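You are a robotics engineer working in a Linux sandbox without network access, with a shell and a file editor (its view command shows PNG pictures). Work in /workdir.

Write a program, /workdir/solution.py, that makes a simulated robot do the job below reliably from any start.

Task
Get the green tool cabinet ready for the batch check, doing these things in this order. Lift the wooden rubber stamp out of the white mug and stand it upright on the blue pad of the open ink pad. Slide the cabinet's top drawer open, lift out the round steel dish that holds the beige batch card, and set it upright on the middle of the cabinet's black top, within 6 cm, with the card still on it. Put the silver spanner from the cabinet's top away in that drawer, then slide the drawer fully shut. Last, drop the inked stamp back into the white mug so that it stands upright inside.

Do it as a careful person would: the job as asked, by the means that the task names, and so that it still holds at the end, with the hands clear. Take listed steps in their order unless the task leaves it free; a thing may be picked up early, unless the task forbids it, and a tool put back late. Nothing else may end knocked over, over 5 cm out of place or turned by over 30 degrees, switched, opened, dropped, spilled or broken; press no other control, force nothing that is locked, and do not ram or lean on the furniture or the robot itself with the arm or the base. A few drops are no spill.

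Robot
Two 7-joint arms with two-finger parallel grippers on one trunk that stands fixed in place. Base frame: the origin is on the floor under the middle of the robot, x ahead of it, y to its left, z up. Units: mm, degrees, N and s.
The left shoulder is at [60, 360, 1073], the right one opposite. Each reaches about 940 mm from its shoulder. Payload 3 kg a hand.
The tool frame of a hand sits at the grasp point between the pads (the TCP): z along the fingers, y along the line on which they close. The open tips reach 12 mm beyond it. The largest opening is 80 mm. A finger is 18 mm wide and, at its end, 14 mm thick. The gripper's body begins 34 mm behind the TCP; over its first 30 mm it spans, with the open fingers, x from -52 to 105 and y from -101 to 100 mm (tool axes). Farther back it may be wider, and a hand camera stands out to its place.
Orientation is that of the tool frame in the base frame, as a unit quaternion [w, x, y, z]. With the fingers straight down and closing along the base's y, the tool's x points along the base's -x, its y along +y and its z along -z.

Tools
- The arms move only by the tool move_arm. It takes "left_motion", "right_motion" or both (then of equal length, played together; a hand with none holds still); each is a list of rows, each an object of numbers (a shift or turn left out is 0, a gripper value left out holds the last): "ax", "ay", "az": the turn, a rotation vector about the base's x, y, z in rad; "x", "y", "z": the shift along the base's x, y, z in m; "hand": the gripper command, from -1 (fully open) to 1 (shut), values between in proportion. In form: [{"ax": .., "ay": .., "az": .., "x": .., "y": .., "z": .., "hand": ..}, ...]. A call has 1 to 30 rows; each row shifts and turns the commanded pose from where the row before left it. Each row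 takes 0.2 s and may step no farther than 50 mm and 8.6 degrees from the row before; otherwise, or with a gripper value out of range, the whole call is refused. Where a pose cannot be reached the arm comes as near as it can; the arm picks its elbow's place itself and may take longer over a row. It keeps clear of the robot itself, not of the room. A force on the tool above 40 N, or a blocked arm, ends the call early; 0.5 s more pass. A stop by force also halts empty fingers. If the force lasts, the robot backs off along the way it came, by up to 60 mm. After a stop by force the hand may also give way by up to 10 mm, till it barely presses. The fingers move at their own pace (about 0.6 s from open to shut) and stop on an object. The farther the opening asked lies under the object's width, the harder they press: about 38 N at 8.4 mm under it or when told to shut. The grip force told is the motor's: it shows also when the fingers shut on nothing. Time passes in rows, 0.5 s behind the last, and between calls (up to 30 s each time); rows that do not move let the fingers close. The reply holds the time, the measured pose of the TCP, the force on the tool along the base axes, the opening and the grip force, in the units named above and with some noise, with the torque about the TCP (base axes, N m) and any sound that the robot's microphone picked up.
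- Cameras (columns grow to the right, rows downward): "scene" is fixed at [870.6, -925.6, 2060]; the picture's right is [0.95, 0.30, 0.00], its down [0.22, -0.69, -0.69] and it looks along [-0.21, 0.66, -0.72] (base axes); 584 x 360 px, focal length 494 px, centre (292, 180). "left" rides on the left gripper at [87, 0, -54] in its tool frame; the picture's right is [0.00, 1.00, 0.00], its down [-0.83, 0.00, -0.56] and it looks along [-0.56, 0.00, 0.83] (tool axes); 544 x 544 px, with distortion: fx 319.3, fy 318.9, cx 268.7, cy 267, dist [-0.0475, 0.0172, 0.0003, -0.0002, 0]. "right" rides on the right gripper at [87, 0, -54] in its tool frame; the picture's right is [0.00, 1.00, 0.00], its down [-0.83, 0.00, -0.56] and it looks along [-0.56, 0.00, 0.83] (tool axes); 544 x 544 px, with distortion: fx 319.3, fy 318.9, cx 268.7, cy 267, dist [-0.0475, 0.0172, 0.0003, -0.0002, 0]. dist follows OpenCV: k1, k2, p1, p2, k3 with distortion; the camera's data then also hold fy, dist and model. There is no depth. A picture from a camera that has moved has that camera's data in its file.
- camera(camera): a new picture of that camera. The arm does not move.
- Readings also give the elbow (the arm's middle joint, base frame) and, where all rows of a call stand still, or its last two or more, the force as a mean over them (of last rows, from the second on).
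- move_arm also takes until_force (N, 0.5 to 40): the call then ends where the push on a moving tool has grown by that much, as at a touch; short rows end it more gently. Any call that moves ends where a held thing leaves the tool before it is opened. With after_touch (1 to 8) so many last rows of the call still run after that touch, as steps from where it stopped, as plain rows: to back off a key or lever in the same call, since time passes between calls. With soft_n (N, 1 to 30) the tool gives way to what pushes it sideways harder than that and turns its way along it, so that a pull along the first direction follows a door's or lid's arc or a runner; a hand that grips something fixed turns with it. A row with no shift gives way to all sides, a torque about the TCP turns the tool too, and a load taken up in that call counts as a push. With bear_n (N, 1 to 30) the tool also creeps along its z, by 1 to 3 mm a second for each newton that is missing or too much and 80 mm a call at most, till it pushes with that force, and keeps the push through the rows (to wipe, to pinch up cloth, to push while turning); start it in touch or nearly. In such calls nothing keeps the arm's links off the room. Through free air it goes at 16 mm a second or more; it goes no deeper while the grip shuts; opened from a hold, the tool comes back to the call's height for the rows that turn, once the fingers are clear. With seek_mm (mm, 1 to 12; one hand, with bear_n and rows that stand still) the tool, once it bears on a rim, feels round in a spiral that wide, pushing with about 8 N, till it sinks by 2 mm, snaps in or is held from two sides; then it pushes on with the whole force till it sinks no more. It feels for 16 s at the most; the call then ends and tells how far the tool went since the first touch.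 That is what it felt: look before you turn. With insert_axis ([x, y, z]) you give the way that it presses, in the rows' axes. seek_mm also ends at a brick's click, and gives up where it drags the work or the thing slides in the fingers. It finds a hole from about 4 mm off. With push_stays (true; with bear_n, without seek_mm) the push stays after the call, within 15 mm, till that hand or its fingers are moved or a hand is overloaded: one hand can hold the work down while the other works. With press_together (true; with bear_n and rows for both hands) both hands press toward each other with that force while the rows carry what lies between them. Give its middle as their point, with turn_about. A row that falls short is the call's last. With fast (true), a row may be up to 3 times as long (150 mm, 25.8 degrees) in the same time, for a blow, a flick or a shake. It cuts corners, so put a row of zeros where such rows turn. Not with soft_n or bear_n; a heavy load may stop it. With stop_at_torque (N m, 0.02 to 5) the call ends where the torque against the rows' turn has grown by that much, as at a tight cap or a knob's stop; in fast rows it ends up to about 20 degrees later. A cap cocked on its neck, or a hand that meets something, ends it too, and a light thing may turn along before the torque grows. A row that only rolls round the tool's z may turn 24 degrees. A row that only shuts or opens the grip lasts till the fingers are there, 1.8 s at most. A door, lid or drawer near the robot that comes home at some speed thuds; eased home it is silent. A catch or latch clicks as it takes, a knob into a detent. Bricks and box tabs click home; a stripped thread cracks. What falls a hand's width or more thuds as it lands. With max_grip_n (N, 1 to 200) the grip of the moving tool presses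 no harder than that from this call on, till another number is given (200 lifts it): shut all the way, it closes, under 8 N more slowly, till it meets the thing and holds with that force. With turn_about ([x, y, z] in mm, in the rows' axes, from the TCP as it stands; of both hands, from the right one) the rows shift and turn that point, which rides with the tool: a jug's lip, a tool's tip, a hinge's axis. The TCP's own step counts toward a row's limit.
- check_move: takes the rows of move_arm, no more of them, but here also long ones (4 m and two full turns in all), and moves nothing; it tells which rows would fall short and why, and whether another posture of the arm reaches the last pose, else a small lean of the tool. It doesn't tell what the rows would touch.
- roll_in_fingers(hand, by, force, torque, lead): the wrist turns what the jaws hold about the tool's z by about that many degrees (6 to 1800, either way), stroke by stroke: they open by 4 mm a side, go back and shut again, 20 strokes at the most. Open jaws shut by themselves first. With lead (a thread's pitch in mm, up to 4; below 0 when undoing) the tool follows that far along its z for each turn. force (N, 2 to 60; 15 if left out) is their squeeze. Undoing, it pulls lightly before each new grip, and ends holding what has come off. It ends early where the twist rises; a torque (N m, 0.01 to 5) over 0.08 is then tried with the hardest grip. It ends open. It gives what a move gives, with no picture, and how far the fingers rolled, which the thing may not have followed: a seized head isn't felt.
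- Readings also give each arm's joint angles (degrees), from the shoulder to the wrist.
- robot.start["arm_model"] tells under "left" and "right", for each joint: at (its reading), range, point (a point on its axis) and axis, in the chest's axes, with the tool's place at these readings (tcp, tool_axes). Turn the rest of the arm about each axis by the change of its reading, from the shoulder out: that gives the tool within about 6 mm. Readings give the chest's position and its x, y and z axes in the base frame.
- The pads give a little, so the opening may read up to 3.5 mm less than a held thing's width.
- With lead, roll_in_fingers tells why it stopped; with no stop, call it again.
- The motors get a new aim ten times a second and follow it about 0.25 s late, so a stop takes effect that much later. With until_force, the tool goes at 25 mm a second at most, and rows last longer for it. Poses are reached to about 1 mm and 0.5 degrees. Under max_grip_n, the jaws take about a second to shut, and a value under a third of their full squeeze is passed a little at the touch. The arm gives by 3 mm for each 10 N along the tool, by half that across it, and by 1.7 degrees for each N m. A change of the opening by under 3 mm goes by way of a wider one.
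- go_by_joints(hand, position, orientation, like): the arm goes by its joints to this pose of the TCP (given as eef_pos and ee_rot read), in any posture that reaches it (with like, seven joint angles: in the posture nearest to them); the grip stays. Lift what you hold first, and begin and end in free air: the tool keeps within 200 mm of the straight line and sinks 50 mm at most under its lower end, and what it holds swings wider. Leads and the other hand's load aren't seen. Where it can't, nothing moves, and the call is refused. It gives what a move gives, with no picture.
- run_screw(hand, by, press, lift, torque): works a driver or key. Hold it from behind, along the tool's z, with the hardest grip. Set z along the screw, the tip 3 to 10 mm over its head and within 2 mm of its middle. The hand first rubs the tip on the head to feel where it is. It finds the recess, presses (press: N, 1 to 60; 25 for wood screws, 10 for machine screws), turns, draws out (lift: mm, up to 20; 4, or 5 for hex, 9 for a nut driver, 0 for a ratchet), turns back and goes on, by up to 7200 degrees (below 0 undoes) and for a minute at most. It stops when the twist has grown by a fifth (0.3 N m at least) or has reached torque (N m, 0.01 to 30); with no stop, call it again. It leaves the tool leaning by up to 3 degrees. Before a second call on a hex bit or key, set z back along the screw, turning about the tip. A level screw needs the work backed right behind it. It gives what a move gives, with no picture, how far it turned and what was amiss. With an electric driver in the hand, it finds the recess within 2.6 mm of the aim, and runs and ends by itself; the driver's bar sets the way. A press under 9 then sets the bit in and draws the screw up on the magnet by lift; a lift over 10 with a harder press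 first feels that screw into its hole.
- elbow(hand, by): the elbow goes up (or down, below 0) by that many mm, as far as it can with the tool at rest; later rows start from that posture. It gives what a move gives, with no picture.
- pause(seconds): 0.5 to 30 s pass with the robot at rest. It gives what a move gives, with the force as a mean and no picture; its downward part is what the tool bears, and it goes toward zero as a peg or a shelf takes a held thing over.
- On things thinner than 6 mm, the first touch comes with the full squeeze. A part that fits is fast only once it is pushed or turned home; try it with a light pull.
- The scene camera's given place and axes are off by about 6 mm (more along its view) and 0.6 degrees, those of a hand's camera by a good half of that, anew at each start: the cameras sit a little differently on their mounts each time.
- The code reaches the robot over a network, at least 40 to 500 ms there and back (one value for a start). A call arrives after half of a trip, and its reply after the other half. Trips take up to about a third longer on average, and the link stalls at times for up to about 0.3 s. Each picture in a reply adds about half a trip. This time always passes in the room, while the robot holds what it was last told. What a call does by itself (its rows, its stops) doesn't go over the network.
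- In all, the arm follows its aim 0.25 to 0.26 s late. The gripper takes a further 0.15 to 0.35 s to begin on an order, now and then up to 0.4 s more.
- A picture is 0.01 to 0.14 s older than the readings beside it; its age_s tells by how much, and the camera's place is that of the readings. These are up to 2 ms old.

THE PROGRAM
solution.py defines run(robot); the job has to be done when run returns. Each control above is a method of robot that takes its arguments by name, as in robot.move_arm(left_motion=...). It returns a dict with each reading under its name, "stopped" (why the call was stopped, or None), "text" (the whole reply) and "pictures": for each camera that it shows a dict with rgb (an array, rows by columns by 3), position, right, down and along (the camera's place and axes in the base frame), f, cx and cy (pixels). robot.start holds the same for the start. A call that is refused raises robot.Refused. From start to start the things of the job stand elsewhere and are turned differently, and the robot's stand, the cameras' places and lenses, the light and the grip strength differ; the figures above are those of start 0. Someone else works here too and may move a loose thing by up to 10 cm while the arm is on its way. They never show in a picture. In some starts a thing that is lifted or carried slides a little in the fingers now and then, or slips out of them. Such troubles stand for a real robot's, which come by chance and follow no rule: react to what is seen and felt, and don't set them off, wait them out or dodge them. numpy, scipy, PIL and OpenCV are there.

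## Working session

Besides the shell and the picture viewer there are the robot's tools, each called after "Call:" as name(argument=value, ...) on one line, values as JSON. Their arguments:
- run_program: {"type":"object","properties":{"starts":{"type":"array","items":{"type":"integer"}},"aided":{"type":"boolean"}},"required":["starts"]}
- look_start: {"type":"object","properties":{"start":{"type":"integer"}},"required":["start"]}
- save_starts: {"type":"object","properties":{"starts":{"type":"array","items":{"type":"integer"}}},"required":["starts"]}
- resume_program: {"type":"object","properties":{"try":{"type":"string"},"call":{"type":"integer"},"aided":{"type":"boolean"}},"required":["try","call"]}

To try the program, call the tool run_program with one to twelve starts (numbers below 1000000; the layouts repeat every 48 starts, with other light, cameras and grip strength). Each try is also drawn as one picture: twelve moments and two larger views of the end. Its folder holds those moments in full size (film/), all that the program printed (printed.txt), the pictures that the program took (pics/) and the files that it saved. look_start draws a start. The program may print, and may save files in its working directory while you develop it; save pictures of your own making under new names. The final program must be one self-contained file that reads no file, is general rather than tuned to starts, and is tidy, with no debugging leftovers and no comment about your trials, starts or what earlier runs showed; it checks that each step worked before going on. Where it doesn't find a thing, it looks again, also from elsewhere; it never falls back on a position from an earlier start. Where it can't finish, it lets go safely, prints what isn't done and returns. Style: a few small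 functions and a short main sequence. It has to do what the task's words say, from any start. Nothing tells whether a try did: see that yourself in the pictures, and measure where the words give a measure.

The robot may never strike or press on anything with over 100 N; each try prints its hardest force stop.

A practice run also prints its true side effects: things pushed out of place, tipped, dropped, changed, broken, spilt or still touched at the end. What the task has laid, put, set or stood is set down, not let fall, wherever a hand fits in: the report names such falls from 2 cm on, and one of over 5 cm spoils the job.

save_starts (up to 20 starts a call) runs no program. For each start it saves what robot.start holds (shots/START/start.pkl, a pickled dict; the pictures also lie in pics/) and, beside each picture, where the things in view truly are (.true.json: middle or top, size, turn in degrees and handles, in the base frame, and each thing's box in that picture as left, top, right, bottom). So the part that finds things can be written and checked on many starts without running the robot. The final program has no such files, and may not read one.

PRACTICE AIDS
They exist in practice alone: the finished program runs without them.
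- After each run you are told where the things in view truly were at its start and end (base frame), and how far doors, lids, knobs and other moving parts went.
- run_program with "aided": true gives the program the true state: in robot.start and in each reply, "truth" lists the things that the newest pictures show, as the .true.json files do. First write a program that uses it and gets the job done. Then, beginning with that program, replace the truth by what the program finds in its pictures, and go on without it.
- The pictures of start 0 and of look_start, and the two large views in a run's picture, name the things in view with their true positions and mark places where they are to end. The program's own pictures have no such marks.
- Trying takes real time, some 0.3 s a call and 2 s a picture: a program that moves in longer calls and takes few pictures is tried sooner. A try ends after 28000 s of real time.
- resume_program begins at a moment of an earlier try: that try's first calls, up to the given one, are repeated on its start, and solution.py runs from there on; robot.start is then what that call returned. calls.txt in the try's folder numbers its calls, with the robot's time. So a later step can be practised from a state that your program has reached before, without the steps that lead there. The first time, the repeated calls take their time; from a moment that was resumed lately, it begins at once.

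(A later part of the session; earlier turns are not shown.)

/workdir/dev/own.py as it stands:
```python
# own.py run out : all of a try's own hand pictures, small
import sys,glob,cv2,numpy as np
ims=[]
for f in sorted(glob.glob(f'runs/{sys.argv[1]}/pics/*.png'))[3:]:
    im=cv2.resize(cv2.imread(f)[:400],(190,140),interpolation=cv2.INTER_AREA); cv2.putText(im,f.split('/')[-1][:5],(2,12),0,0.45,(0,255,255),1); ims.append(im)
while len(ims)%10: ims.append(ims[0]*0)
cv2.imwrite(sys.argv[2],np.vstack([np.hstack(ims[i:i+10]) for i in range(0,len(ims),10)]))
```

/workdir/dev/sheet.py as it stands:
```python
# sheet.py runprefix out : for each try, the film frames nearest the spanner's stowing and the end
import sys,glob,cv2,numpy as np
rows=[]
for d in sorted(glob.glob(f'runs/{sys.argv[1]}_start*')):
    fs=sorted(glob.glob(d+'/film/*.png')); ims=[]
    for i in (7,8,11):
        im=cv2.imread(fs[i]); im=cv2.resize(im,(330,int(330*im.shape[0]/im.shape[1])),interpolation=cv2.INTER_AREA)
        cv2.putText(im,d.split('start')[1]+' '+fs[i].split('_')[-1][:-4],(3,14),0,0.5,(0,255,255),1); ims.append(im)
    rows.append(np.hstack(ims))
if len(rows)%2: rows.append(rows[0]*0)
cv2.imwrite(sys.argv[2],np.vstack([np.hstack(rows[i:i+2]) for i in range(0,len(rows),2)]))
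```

Call:
run_program(starts=[602,603,604,605,606,607,608,609,610,611,612,613])

```text
start 602: the program ran to its end; ended at 330 s after 158 calls; force stops 0; side effects: none; picture: runs/079_start602/film.png
truly, at the start (base frame, mm): rubber stamp middle [708.0, -250.0, 1003.0], turned 0.0 degrees; ink pad top [819.0, 132.0, 974.0], turned 25.0 degrees; top tool cabinet drawer middle [719.0, -50.0, 872.0], slid to 0.0 (shut 0.0, open 375.0); tool cabinet top top [818.0, -50.0, 960.0], turned -90.0 degrees; spanner middle [652.0, -85.0, 964.0], turned 124.0 degrees; enamel mug middle [723.0, -250.0, 1000.0], turned 0.0 degrees; ink pad middle [804.0, 165.0, 968.0], turned 25.0 degrees
truly, at the end (base frame, mm): rubber stamp middle [707.0, -250.0, 1003.0], turned 0.0 degrees; ink pad top [819.0, 132.0, 974.0], turned 25.0 degrees; top tool cabinet drawer middle [719.0, -50.0, 872.0], slid to -0.0 (shut 0.0, open 375.0); steel parts dish middle [815.0, -49.0, 977.0], turned -139.0 degrees; tool cabinet top top [818.0, -50.0, 960.0], turned -90.0 degrees; enamel mug middle [723.0, -250.0, 1000.0], turned 0.0 degrees
truly, parts that move: top tool cabinet drawer slides from 0 (shut) to 375 (open) mm: 0 at the start, 0 to 364.1 on the way, -0 at the end; second tool cabinet drawer slides from 0 (shut) to 375 (open) mm: 0 at the start, 0 to 0 on the way, 0 at the end; third tool cabinet drawer slides from 0 (shut) to 375 (open) mm: 0 at the start, 0 to 0 on the way, 0 at the end; fourth tool cabinet drawer slides from 0 (shut) to 375 (open) mm: 0 at the start, 0 to 0 on the way, 0 at the end

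start 603: the program ran to its end; ended at 373 s after 183 calls; force stops 0; side effects: none; picture: runs/079_start603/film.png
truly, at the start (base frame, mm): rubber stamp middle [750.0, -238.0, 1003.0], turned 0.0 degrees; ink pad top [858.0, 170.0, 974.0], turned -168.0 degrees; top tool cabinet drawer middle [719.0, -100.0, 872.0], slid to 0.0 (shut 0.0, open 375.0); tool cabinet top top [818.0, -100.0, 960.0], turned -90.0 degrees; spanner middle [668.0, -183.0, 964.0], turned -85.0 degrees; enamel mug middle [765.0, -238.0, 1000.0], turned 0.0 degrees
truly, at the end (base frame, mm): rubber stamp middle [748.0, -240.0, 1003.0], turned 0.0 degrees; ink pad top [858.0, 170.0, 974.0], turned -167.0 degrees; top tool cabinet drawer middle [719.0, -100.0, 872.0], slid to -0.0 (shut 0.0, open 375.0); steel parts dish middle [819.0, -103.0, 977.0], turned 137.0 degrees; tool cabinet top top [818.0, -100.0, 960.0], turned -90.0 degrees; enamel mug middle [765.0, -239.0, 1000.0], turned 0.0 degrees
truly, parts that move: top tool cabinet drawer slides from 0 (shut) to 375 (open) mm: 0 at the start, 0 to 362.8 on the way, -0 at the end; second tool cabinet drawer slides from 0 (shut) to 375 (open) mm: 0 at the start, 0 to 0 on the way, 0 at the end; third tool cabinet drawer slides from 0 (shut) to 375 (open) mm: 0 at the start, 0 to 0 on the way, 0 at the end; fourth tool cabinet drawer slides from 0 (shut) to 375 (open) mm: 0 at the start, 0 to 0 on the way, 0 at the end

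start 604: the program ran to its end; ended at 372 s after 158 calls; force stops 0; side effects: none; picture: runs/079_start604/film.png
truly, at the start (base frame, mm): rubber stamp middle [750.0, -227.0, 1003.0], turned 0.0 degrees; ink pad top [775.0, 157.0, 974.0], turned -13.0 degrees; top tool cabinet drawer middle [719.0, -50.0, 872.0], slid to 0.0 (shut 0.0, open 375.0); tool cabinet top top [818.0, -50.0, 960.0], turned -90.0 degrees; spanner middle [671.0, -43.0, 964.0], turned -117.0 degrees; enamel mug middle [765.0, -227.0, 1000.0], turned 0.0 degrees
truly, at the end (base frame, mm): rubber stamp middle [752.0, -229.0, 1003.0], turned 0.0 degrees; ink pad top [775.0, 157.0, 974.0], turned -13.0 degrees; top tool cabinet drawer middle [719.0, -50.0, 872.0], slid to -0.0 (shut 0.0, open 375.0); steel parts dish middle [820.0, -53.0, 977.0], turned 97.0 degrees; tool cabinet top top [818.0, -50.0, 960.0], turned -90.0 degrees; enamel mug middle [765.0, -229.0, 1000.0], turned 0.0 degrees
truly, parts that move: top tool cabinet drawer slides from 0 (shut) to 375 (open) mm: 0 at the start, 0 to 364 on the way, -0 at the end; second tool cabinet drawer slides from 0 (shut) to 375 (open) mm: 0 at the start, 0 to 0 on the way, 0 at the end; third tool cabinet drawer slides from 0 (shut) to 375 (open) mm: 0 at the start, 0 to 0 on the way, 0 at the end; fourth tool cabinet drawer slides from 0 (shut) to 375 (open) mm: 0 at the start, 0 to 0 on the way, 0 at the end

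start 605: the program ran to its end; ended at 468 s after 236 calls; force stops 0; side effects: none; picture: runs/079_start605/film.png
truly, at the start (base frame, mm): rubber stamp middle [686.0, 375.0, 1003.0], turned 45.0 degrees; ink pad top [624.0, 750.0, 974.0], turned 74.0 degrees; top tool cabinet drawer middle [544.0, 473.0, 872.0], slid to 0.0 (shut 0.0, open 375.0); tool cabinet top top [614.0, 543.0, 960.0], turned -45.0 degrees; spanner middle [550.0, 365.0, 964.0], turned 115.0 degrees; enamel mug middle [697.0, 385.0, 1000.0], turned 45.0 degrees; ink pad middle [589.0, 760.0, 968.0], turned 74.0 degrees
truly, at the end (base frame, mm): rubber stamp middle [681.0, 379.0, 1003.0], turned 56.0 degrees; ink pad top [623.0, 750.0, 974.0], turned 74.0 degrees; top tool cabinet drawer middle [544.0, 473.0, 872.0], slid to -0.0 (shut 0.0, open 375.0); steel parts dish middle [613.0, 546.0, 977.0], turned 52.0 degrees; tool cabinet top top [614.0, 543.0, 960.0], turned -45.0 degrees; enamel mug middle [693.0, 391.0, 1000.0], turned 45.0 degrees; batch card middle [613.0, 546.0, 974.0], turned 52.0 degrees; ink pad middle [589.0, 759.0, 968.0], turned 74.0 degrees
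truly, parts that move: top tool cabinet drawer slides from 0 (shut) to 375 (open) mm: 0 at the start, 0 to 181.6 on the way, -0 at the end; second tool cabinet drawer slides from 0 (shut) to 375 (open) mm: 0 at the start, 0 to 0 on the way, 0 at the end; third tool cabinet drawer slides from 0 (shut) to 375 (open) mm: 0 at the start, 0 to 0 on the way, 0 at the end; fourth tool cabinet drawer slides from 0 (shut) to 375 (open) mm: 0 at the start, 0 to 0 on the way, 0 at the end

start 606: the program ran to its end; ended at 290 s after 120 calls; force stops 0; side effects: none; picture: runs/079_start606/film.png
truly, at the start (base frame, mm): rubber stamp middle [692.0, 439.0, 1003.0], turned 45.0 degrees; ink pad top [587.0, 854.0, 974.0], turned -164.0 degrees; top tool cabinet drawer middle [579.0, 509.0, 872.0], slid to 0.0 (shut 0.0, open 375.0); tool cabinet top top [649.0, 578.0, 960.0], turned -45.0 degrees; spanner middle [521.0, 465.0, 964.0], turned -46.0 degrees; enamel mug middle [703.0, 450.0, 1000.0], turned 45.0 degrees
truly, at the end (base frame, mm): rubber stamp middle [695.0, 437.0, 1003.0], turned 44.0 degrees; ink pad top [588.0, 855.0, 974.0], turned -164.0 degrees; top tool cabinet drawer middle [579.0, 509.0, 872.0], slid to -0.0 (shut 0.0, open 375.0); steel parts dish middle [649.0, 583.0, 977.0], turned -137.0 degrees; tool cabinet top top [649.0, 578.0, 960.0], turned -45.0 degrees; enamel mug middle [705.0, 449.0, 1000.0], turned 44.0 degrees; batch card middle [649.0, 583.0, 974.0], turned -137.0 degrees; green sole unit middle [458.0, -670.0, 921.0], turned 135.0 degrees
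truly, parts that move: top tool cabinet drawer slides from 0 (shut) to 375 (open) mm: 0 at the start, 0 to 214.6 on the way, -0 at the end; second tool cabinet drawer slides from 0 (shut) to 375 (open) mm: 0 at the start, 0 to 0 on the way, 0 at the end; third tool cabinet drawer slides from 0 (shut) to 375 (open) mm: 0 at the start, 0 to 0 on the way, 0 at the end; fourth tool cabinet drawer slides from 0 (shut) to 375 (open) mm: 0 at the start, 0 to 0 on the way, 0 at the end

start 607: the program ran to its end; ended at 448 s after 217 calls; force stops 0; side effects: none; picture: runs/079_start607/film.png
truly, at the start (base frame, mm): rubber stamp middle [750.0, -184.0, 1003.0], turned 0.0 degrees; ink pad top [870.0, 233.0, 974.0], turned -177.0 degrees; top tool cabinet drawer middle [719.0, -50.0, 872.0], slid to 0.0 (shut 0.0, open 375.0); tool cabinet top top [818.0, -50.0, 960.0], turned -90.0 degrees; spanner middle [818.0, 70.0, 964.0], turned -166.0 degrees; enamel mug middle [765.0, -184.0, 1000.0], turned 0.0 degrees
truly, at the end (base frame, mm): rubber stamp middle [750.0, -184.0, 1003.0], turned 0.0 degrees; ink pad top [871.0, 233.0, 974.0], turned -177.0 degrees; top tool cabinet drawer middle [719.0, -50.0, 872.0], slid to -0.0 (shut 0.0, open 375.0); steel parts dish middle [817.0, -49.0, 977.0], turned -99.0 degrees; tool cabinet top top [818.0, -50.0, 960.0], turned -90.0 degrees; enamel mug middle [765.0, -184.0, 1000.0], turned 0.0 degrees
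truly, parts that move: top tool cabinet drawer slides from 0 (shut) to 375 (open) mm: 0 at the start, 0 to 363.5 on the way, -0 at the end; second tool cabinet drawer slides from 0 (shut) to 375 (open) mm: 0 at the start, 0 to 0 on the way, 0 at the end; third tool cabinet drawer slides from 0 (shut) to 375 (open) mm: 0 at the start, 0 to 0 on the way, 0 at the end; fourth tool cabinet drawer slides from 0 (shut) to 375 (open) mm: 0 at the start, 0 to 0 on the way, 0 at the end

start 608: the program ran to its end; ended at 310 s after 138 calls; force stops 0; side effects: none; picture: runs/079_start608/film.png
truly, at the start (base frame, mm): rubber stamp middle [702.0, -150.0, 1003.0], turned 0.0 degrees; ink pad top [851.0, 250.0, 974.0], turned 98.0 degrees; top tool cabinet drawer middle [719.0, 50.0, 872.0], slid to 0.0 (shut 0.0, open 375.0); tool cabinet top top [818.0, 50.0, 960.0], turned -90.0 degrees; spanner middle [644.0, 76.0, 964.0], turned 82.0 degrees; enamel mug middle [717.0, -150.0, 1000.0], turned 0.0 degrees
truly, at the end (base frame, mm): rubber stamp middle [699.0, -151.0, 1003.0], turned 109.0 degrees; ink pad top [851.0, 250.0, 974.0], turned 98.0 degrees; top tool cabinet drawer middle [719.0, 50.0, 872.0], slid to -0.0 (shut 0.0, open 375.0); steel parts dish middle [817.0, 53.0, 977.0], turned 102.0 degrees; tool cabinet top top [818.0, 50.0, 960.0], turned -90.0 degrees; enamel mug middle [714.0, -152.0, 1000.0], turned 0.0 degrees; rubber mallet middle [370.0, -728.0, 929.0], turned 85.0 degrees
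truly, parts that move: top tool cabinet drawer slides from 0 (shut) to 375 (open) mm: 0 at the start, 0 to 363.4 on the way, -0 at the end; second tool cabinet drawer slides from 0 (shut) to 375 (open) mm: 0 at the start, 0 to 0 on the way, 0 at the end; third tool cabinet drawer slides from 0 (shut) to 375 (open) mm: 0 at the start, 0 to 0 on the way, 0 at the end; fourth tool cabinet drawer slides from 0 (shut) to 375 (open) mm: 0 at the start, 0 to 0 on the way, 0 at the end

start 609: the program ran to its end; ended at 428 s after 171 calls; force stops 1, the hardest at 40 N; side effects: none; picture: runs/079_start609/film.png
truly, at the start (base frame, mm): rubber stamp middle [695.0, -250.0, 1003.0], turned 0.0 degrees; ink pad top [859.0, 173.0, 974.0], turned 118.0 degrees; top tool cabinet drawer middle [719.0, -50.0, 872.0], slid to 0.0 (shut 0.0, open 375.0); tool cabinet top top [818.0, -50.0, 960.0], turned -90.0 degrees; spanner middle [667.0, 97.0, 964.0], turned -79.0 degrees; enamel mug middle [710.0, -250.0, 1000.0], turned 0.0 degrees; ink pad middle [827.0, 156.0, 968.0], turned 118.0 degrees
truly, at the end (base frame, mm): rubber stamp middle [694.0, -250.0, 1003.0], turned 0.0 degrees; ink pad top [859.0, 173.0, 974.0], turned 118.0 degrees; top tool cabinet drawer middle [719.0, -50.0, 872.0], slid to -0.0 (shut 0.0, open 375.0); steel parts dish middle [815.0, -46.0, 977.0], turned -58.0 degrees; tool cabinet top top [818.0, -50.0, 960.0], turned -90.0 degrees; enamel mug middle [710.0, -250.0, 1000.0], turned 0.0 degrees
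truly, parts that move: top tool cabinet drawer slides from 0 (shut) to 375 (open) mm: 0 at the start, 0 to 366.6 on the way, -0 at the end; second tool cabinet drawer slides from 0 (shut) to 375 (open) mm: 0 at the start, 0 to 0 on the way, 0 at the end; third tool cabinet drawer slides from 0 (shut) to 375 (open) mm: 0 at the start, 0 to 0 on the way, 0 at the end; fourth tool cabinet drawer slides from 0 (shut) to 375 (open) mm: 0 at the start, 0 to 0 on the way, 0 at the end

start 610: the program ran to its end; ended at 279 s after 128 calls; force stops 0; side effects: none; picture: runs/079_start610/film.png
truly, at the start (base frame, mm): rubber stamp middle [750.0, -223.0, 1003.0], turned 0.0 degrees; ink pad top [686.0, 131.0, 974.0], turned -103.0 degrees; top tool cabinet drawer middle [719.0, -50.0, 872.0], slid to 0.0 (shut 0.0, open 375.0); tool cabinet top top [818.0, -50.0, 960.0], turned -90.0 degrees; spanner middle [631.0, -119.0, 964.0], turned -104.0 degrees; enamel mug middle [765.0, -223.0, 1000.0], turned 0.0 degrees; ink pad middle [721.0, 123.0, 968.0], turned -103.0 degrees
truly, at the end (base frame, mm): rubber stamp middle [748.0, -223.0, 1003.0], turned 0.0 degrees; ink pad top [686.0, 131.0, 974.0], turned -103.0 degrees; top tool cabinet drawer middle [719.0, -50.0, 872.0], slid to -0.0 (shut 0.0, open 375.0); steel parts dish middle [814.0, -53.0, 977.0], turned 59.0 degrees; tool cabinet top top [818.0, -50.0, 960.0], turned -90.0 degrees; spanner middle [778.0, -49.0, 856.0], turned 0.0 degrees; enamel mug middle [765.0, -224.0, 1000.0], turned 0.0 degrees
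truly, parts that move: top tool cabinet drawer slides from 0 (shut) to 375 (open) mm: 0 at the start, 0 to 366 on the way, -0 at the end; second tool cabinet drawer slides from 0 (shut) to 375 (open) mm: 0 at the start, 0 to 0 on the way, 0 at the end; third tool cabinet drawer slides from 0 (shut) to 375 (open) mm: 0 at the start, 0 to 0 on the way, 0 at the end; fourth tool cabinet drawer slides from 0 (shut) to 375 (open) mm: 0 at the start, 0 to 0 on the way, 0 at the end

start 611: the program ran to its end; ended at 340 s after 161 calls; force stops 0; side effects: none; picture: runs/079_start611/film.png
truly, at the start (base frame, mm): rubber stamp middle [750.0, -228.0, 1003.0], turned 0.0 degrees; ink pad top [840.0, 217.0, 974.0], turned 89.0 degrees; top tool cabinet drawer middle [719.0, 0.0, 872.0], slid to 0.0 (shut 0.0, open 375.0); tool cabinet top top [818.0, 0.0, 960.0], turned -90.0 degrees; spanner middle [642.0, -40.0, 964.0], turned -63.0 degrees; enamel mug middle [765.0, -228.0, 1000.0], turned 0.0 degrees; ink pad middle [804.0, 217.0, 968.0], turned 89.0 degrees
truly, at the end (base frame, mm): rubber stamp middle [750.0, -227.0, 1003.0], turned 45.0 degrees; ink pad top [840.0, 216.0, 974.0], turned 89.0 degrees; top tool cabinet drawer middle [719.0, 0.0, 872.0], slid to -0.0 (shut 0.0, open 375.0); steel parts dish middle [819.0, 2.0, 977.0], turned 159.0 degrees; tool cabinet top top [818.0, 0.0, 960.0], turned -90.0 degrees; enamel mug middle [765.0, -228.0, 1000.0], turned 0.0 degrees
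truly, parts that move: top tool cabinet drawer slides from 0 (shut) to 375 (open) mm: 0 at the start, 0 to 363.3 on the way, -0 at the end; second tool cabinet drawer slides from 0 (shut) to 375 (open) mm: 0 at the start, 0 to 0 on the way, 0 at the end; third tool cabinet drawer slides from 0 (shut) to 375 (open) mm: 0 at the start, 0 to 0 on the way, 0 at the end; fourth tool cabinet drawer slides from 0 (shut) to 375 (open) mm: 0 at the start, 0 to 0 on the way, 0 at the end

start 612: the program ran to its end; ended at 262 s after 118 calls; force stops 0; side effects: none; picture: runs/079_start612/film.png
truly, at the start (base frame, mm): rubber stamp middle [800.0, -221.0, 1003.0], turned 0.0 degrees; ink pad top [837.0, 35.0, 974.0], turned -44.0 degrees; top tool cabinet drawer middle [769.0, -100.0, 872.0], slid to 0.0 (shut 0.0, open 375.0); tool cabinet top top [868.0, -100.0, 960.0], turned -90.0 degrees; spanner middle [694.0, -119.0, 964.0], turned 96.0 degrees; enamel mug middle [815.0, -221.0, 1000.0], turned 0.0 degrees
truly, at the end (base frame, mm): rubber stamp middle [801.0, -219.0, 1003.0], turned -76.0 degrees; ink pad top [837.0, 35.0, 974.0], turned -44.0 degrees; top tool cabinet drawer middle [769.0, -100.0, 872.0], slid to -0.0 (shut 0.0, open 375.0); steel parts dish middle [868.0, -99.0, 977.0], turned 42.0 degrees; tool cabinet top top [868.0, -100.0, 960.0], turned -90.0 degrees; spanner middle [828.0, -101.0, 856.0], turned 1.0 degrees; enamel mug middle [816.0, -221.0, 1000.0], turned 0.0 degrees
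truly, parts that move: top tool cabinet drawer slides from 0 (shut) to 375 (open) mm: 0 at the start, 0 to 361.8 on the way, -0 at the end; second tool cabinet drawer slides from 0 (shut) to 375 (open) mm: 0 at the start, 0 to 0 on the way, 0 at the end; third tool cabinet drawer slides from 0 (shut) to 375 (open) mm: 0 at the start, 0 to 0 on the way, 0 at the end; fourth tool cabinet drawer slides from 0 (shut) to 375 (open) mm: 0 at the start, 0 to 0 on the way, 0 at the end

start 613: the program ran to its end; ended at 392 s after 169 calls; force stops 0; side effects: none; picture: runs/079_start613/film.png
truly, at the start (base frame, mm): rubber stamp middle [719.0, -350.0, 1003.0], turned 0.0 degrees; ink pad top [838.0, 129.0, 974.0], turned 175.0 degrees; top tool cabinet drawer middle [719.0, -150.0, 872.0], slid to 0.0 (shut 0.0, open 375.0); tool cabinet top top [818.0, -150.0, 960.0], turned -90.0 degrees; spanner middle [714.0, -249.0, 964.0], turned -177.0 degrees; enamel mug middle [734.0, -350.0, 1000.0], turned 0.0 degrees
truly, at the end (base frame, mm): rubber stamp middle [718.0, -349.0, 1003.0], turned 1.0 degrees; ink pad top [838.0, 129.0, 974.0], turned 175.0 degrees; top tool cabinet drawer middle [719.0, -150.0, 872.0], slid to -0.0 (shut 0.0, open 375.0); steel parts dish middle [817.0, -147.0, 977.0], turned -176.0 degrees; tool cabinet top top [818.0, -150.0, 960.0], turned -90.0 degrees; enamel mug middle [734.0, -350.0, 1000.0], turned 0.0 degrees
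truly, parts that move: top tool cabinet drawer slides from 0 (shut) to 375 (open) mm: 0 at the start, 0 to 365.5 on the way, -0 at the end; second tool cabinet drawer slides from 0 (shut) to 375 (open) mm: 0 at the start, 0 to 0 on the way, 0 at the end; third tool cabinet drawer slides from 0 (shut) to 375 (open) mm: 0 at the start, 0 to 0 on the way, 0 at the end; fourth tool cabinet drawer slides from 0 (shut) to 375 (open) mm: 0 at the start, 0 to 0 on the way, 0 at the end
```

```bash
cd /workdir; cat runs/079_*/printed.txt | wc -c; python dev/sheet.py 079 /tmp/s079.png
```

```text
0
```

View /tmp/s079.png

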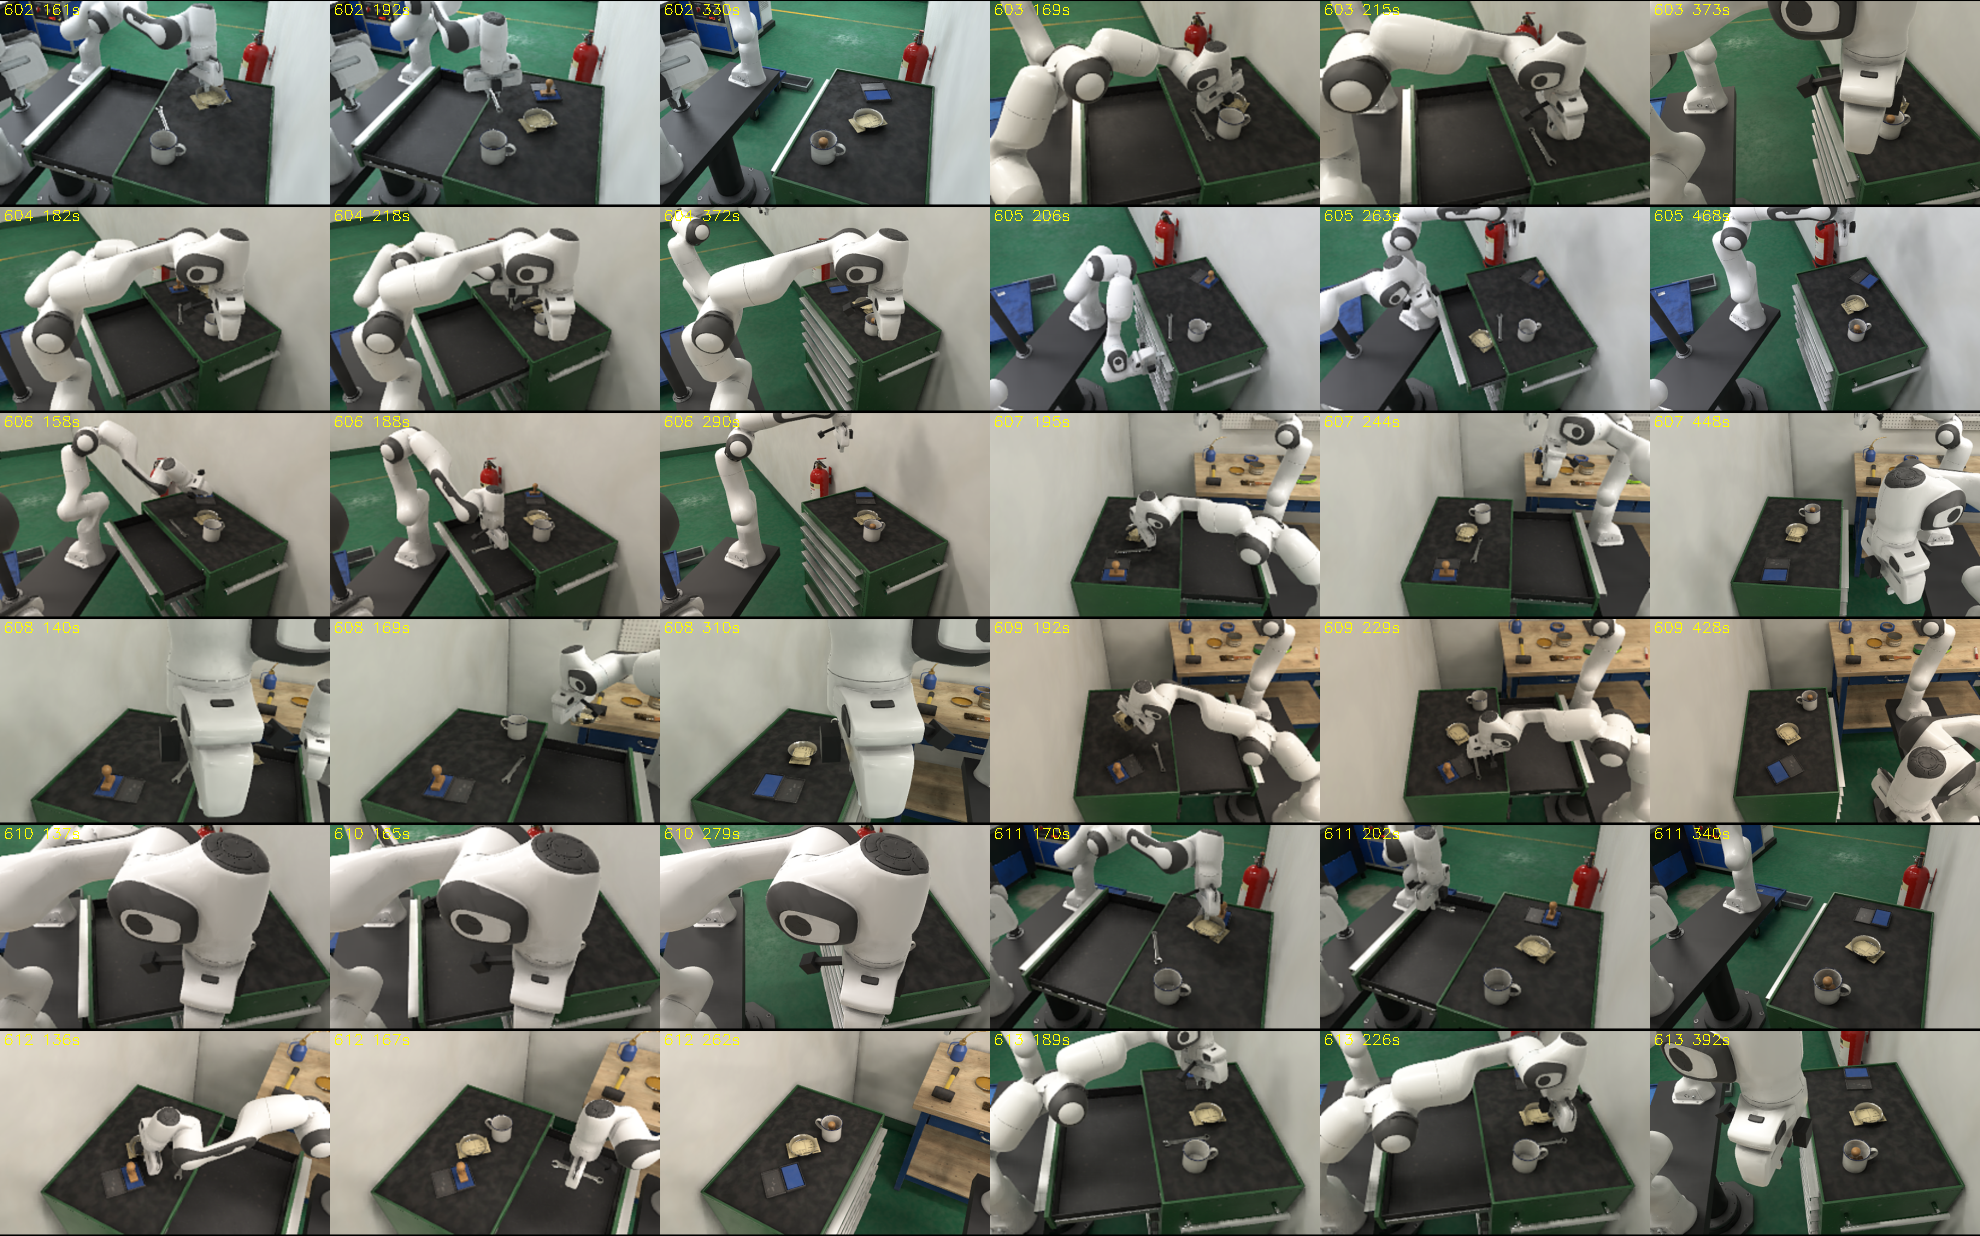

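```bash
cd /workdir && for s in 603 604 608 609 610; do python dev/own.py 079_start$s /tmp/o$s.png; done; python -c "
import cv2,numpy as np
ims=[cv2.imread(f'/tmp/o{s}.png') for s in (603,604,608,609,610)]
w=max(i.shape[1] for i in ims)
im=np.vstack([np.pad(i,((0,12),(0,w-i.shape[1]),(0,0)),constant_values=255) for i in ims])
cv2.imwrite('/tmp/o3.png',cv2.resize(im,None,fx=.72,fy=.72,interpolation=cv2.INTER_AREA))"; grep -n -i "stop\|force" runs/079_start609/calls.txt | head
```

```text
(no output)
```

View /tmp/o3.png

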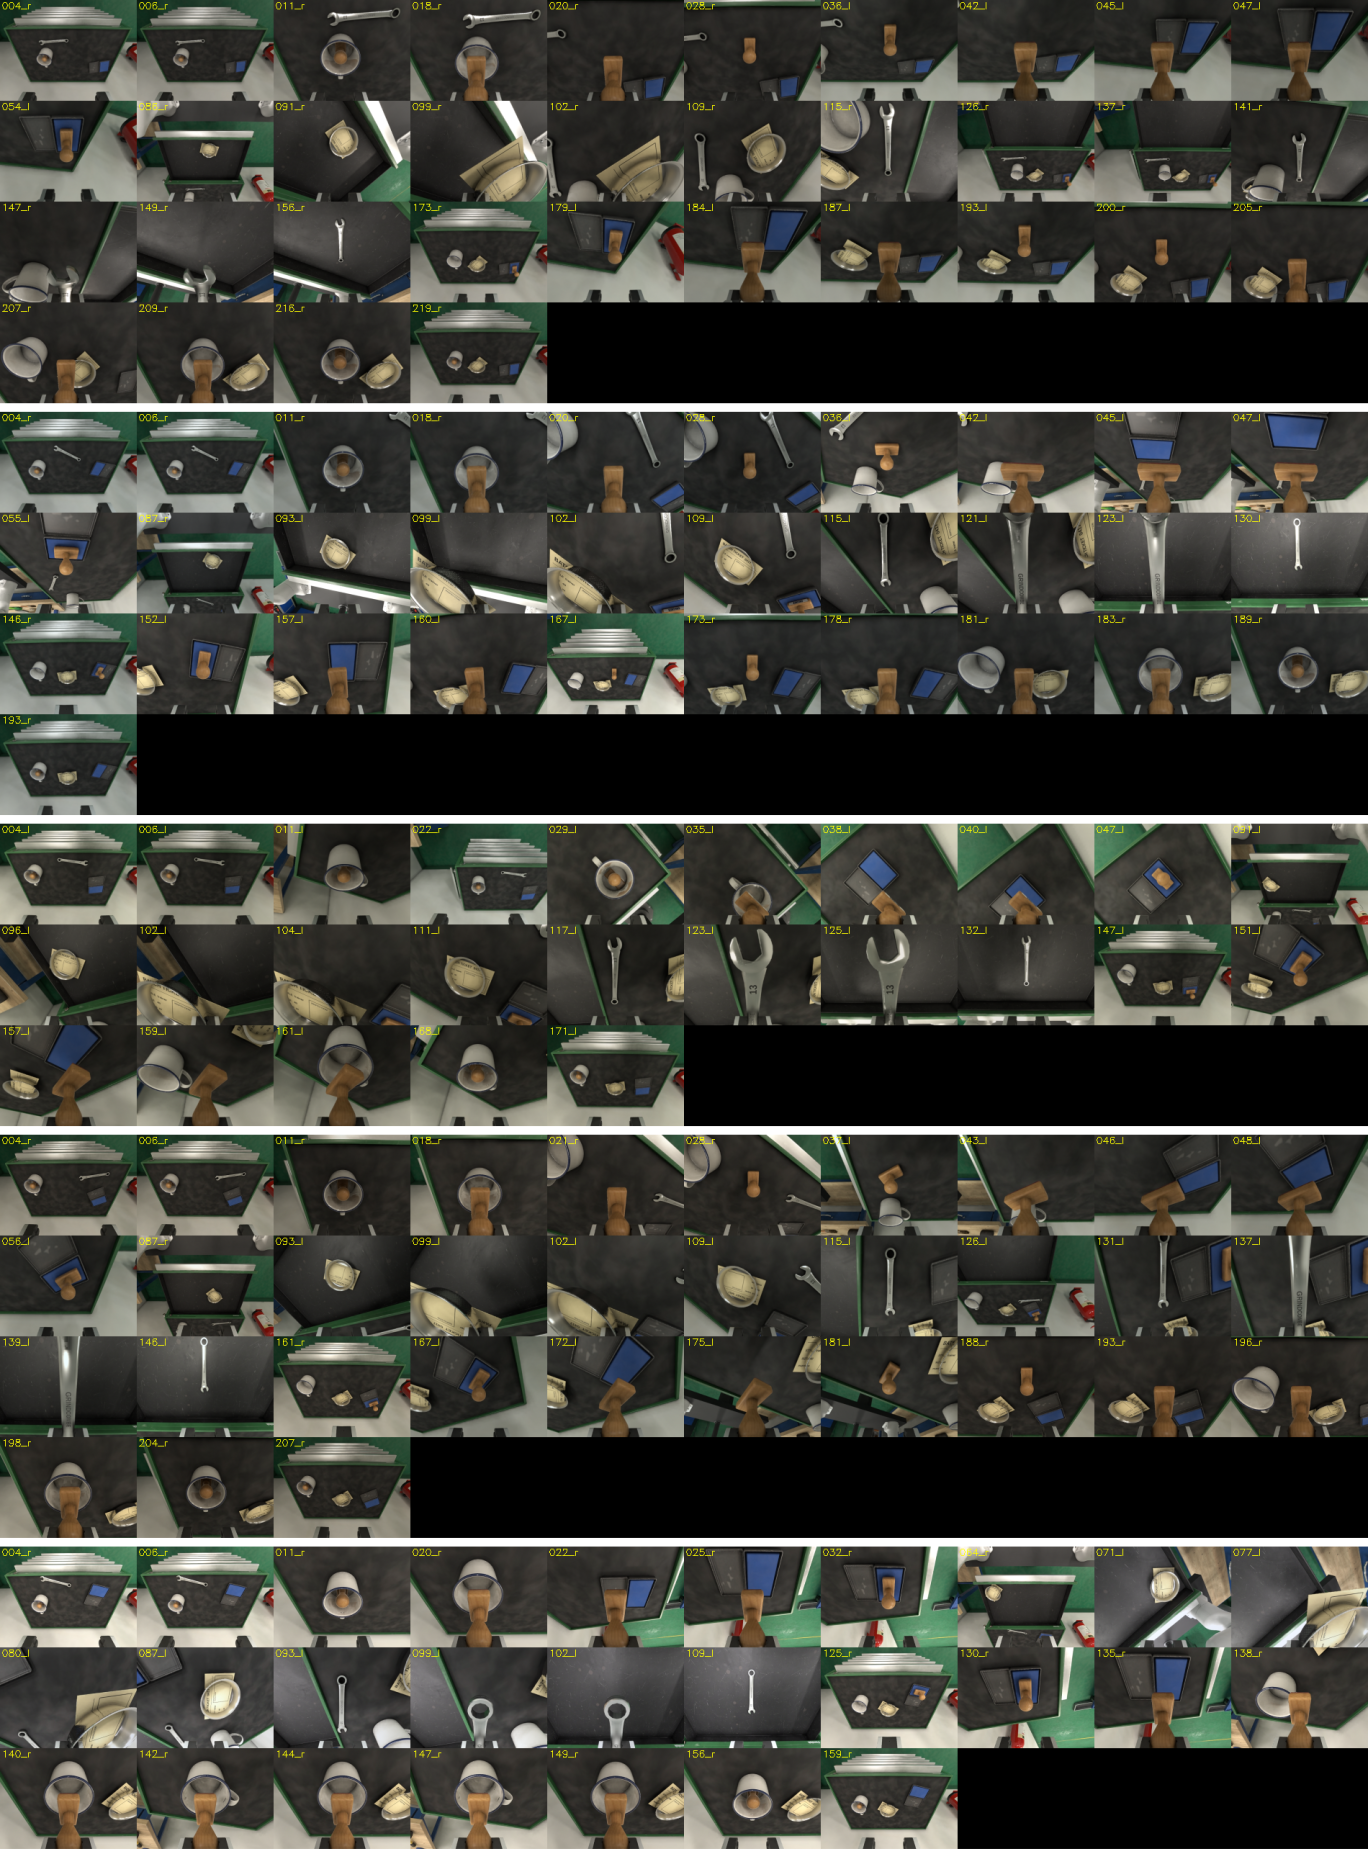

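```bash
cd /workdir; cmp solution.py dev/pure_v7.py && echo same; wc -l solution.py; ls src dev
```

```text
same
1379 solution.py
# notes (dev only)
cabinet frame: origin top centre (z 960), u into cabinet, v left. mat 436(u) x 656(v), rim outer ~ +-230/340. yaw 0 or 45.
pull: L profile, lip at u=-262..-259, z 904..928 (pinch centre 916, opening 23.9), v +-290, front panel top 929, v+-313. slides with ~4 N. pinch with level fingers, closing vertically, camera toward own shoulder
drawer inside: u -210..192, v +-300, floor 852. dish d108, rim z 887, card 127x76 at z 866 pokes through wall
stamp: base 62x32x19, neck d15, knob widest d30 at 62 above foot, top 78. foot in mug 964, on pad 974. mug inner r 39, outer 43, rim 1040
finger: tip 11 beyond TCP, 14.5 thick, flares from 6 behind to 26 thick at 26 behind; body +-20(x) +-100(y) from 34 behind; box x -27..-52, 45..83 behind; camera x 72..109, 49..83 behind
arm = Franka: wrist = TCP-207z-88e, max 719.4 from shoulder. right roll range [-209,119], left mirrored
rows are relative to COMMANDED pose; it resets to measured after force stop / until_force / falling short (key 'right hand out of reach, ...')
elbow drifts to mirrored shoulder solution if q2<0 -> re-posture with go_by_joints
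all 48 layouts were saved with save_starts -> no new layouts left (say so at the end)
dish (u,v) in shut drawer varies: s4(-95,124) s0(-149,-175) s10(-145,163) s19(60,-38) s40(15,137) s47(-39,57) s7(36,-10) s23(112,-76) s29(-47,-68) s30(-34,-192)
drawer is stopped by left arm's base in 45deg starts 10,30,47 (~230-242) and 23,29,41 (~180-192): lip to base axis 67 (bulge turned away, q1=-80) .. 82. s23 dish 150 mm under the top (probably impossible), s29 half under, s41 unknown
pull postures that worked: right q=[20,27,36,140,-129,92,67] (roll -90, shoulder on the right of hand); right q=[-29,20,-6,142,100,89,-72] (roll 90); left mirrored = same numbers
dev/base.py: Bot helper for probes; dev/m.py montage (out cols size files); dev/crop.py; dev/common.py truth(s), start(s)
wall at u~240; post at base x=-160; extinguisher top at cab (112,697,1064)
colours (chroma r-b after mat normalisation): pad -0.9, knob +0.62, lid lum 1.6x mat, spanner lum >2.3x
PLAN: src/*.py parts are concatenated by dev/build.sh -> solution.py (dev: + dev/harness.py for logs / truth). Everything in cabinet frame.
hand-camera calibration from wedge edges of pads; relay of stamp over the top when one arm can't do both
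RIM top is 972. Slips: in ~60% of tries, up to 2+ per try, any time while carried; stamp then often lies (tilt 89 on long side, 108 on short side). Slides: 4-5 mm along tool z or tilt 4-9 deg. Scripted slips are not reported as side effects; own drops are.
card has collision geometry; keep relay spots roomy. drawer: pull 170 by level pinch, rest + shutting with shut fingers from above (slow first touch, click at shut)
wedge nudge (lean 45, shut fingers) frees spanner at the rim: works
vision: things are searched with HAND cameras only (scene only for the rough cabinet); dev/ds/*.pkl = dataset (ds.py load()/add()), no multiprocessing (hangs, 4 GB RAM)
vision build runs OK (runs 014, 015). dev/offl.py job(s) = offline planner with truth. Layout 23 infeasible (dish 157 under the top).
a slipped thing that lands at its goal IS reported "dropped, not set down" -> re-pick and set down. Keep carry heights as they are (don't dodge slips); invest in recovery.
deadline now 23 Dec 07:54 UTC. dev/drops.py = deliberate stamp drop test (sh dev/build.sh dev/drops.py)
dev:
bad.py
base.py
brief.sh
build.sh
build_aided.sh
cab.py
cal.py
col.py
col2.py
common.py
cover.py
crop.py
data.py
dims.py
drag.py
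drops.py
ds
ds.py
ed.py
edge.py
edge2.py
ex1.py
ex2.py
ex3.py
ex4.py
ex5.py
final.sh
fing.py
fk.py
geo.py
hand.png
harness.py
held.py
leantest.py
m.py
mc.py
mc2.py
mc3.py
mkresume.py
mont.py
mont2.py
mugtest.py
nudge_offline.py
odd.py
offl.py
one.py
over.py
own.py
pure_v1.py
pure_v2.py
pure_v3.py
pure_v5.py
pure_v6.py
pure_v7.py
rake.py
reach.py
rect.py
rescene.py
resume.py
rim.py
scene0.png
scene1.png
scene2.png
scene3.png
shake.py
sheet.py
shots.py
show.py
slips.py
srch.py
summ.py
sv.py
t2.sh
trail.py
truth_eyes.py
v.png

src:
a_head.py
b_eyes.py
c_arm.py
d_plan.py
e_job.py
```

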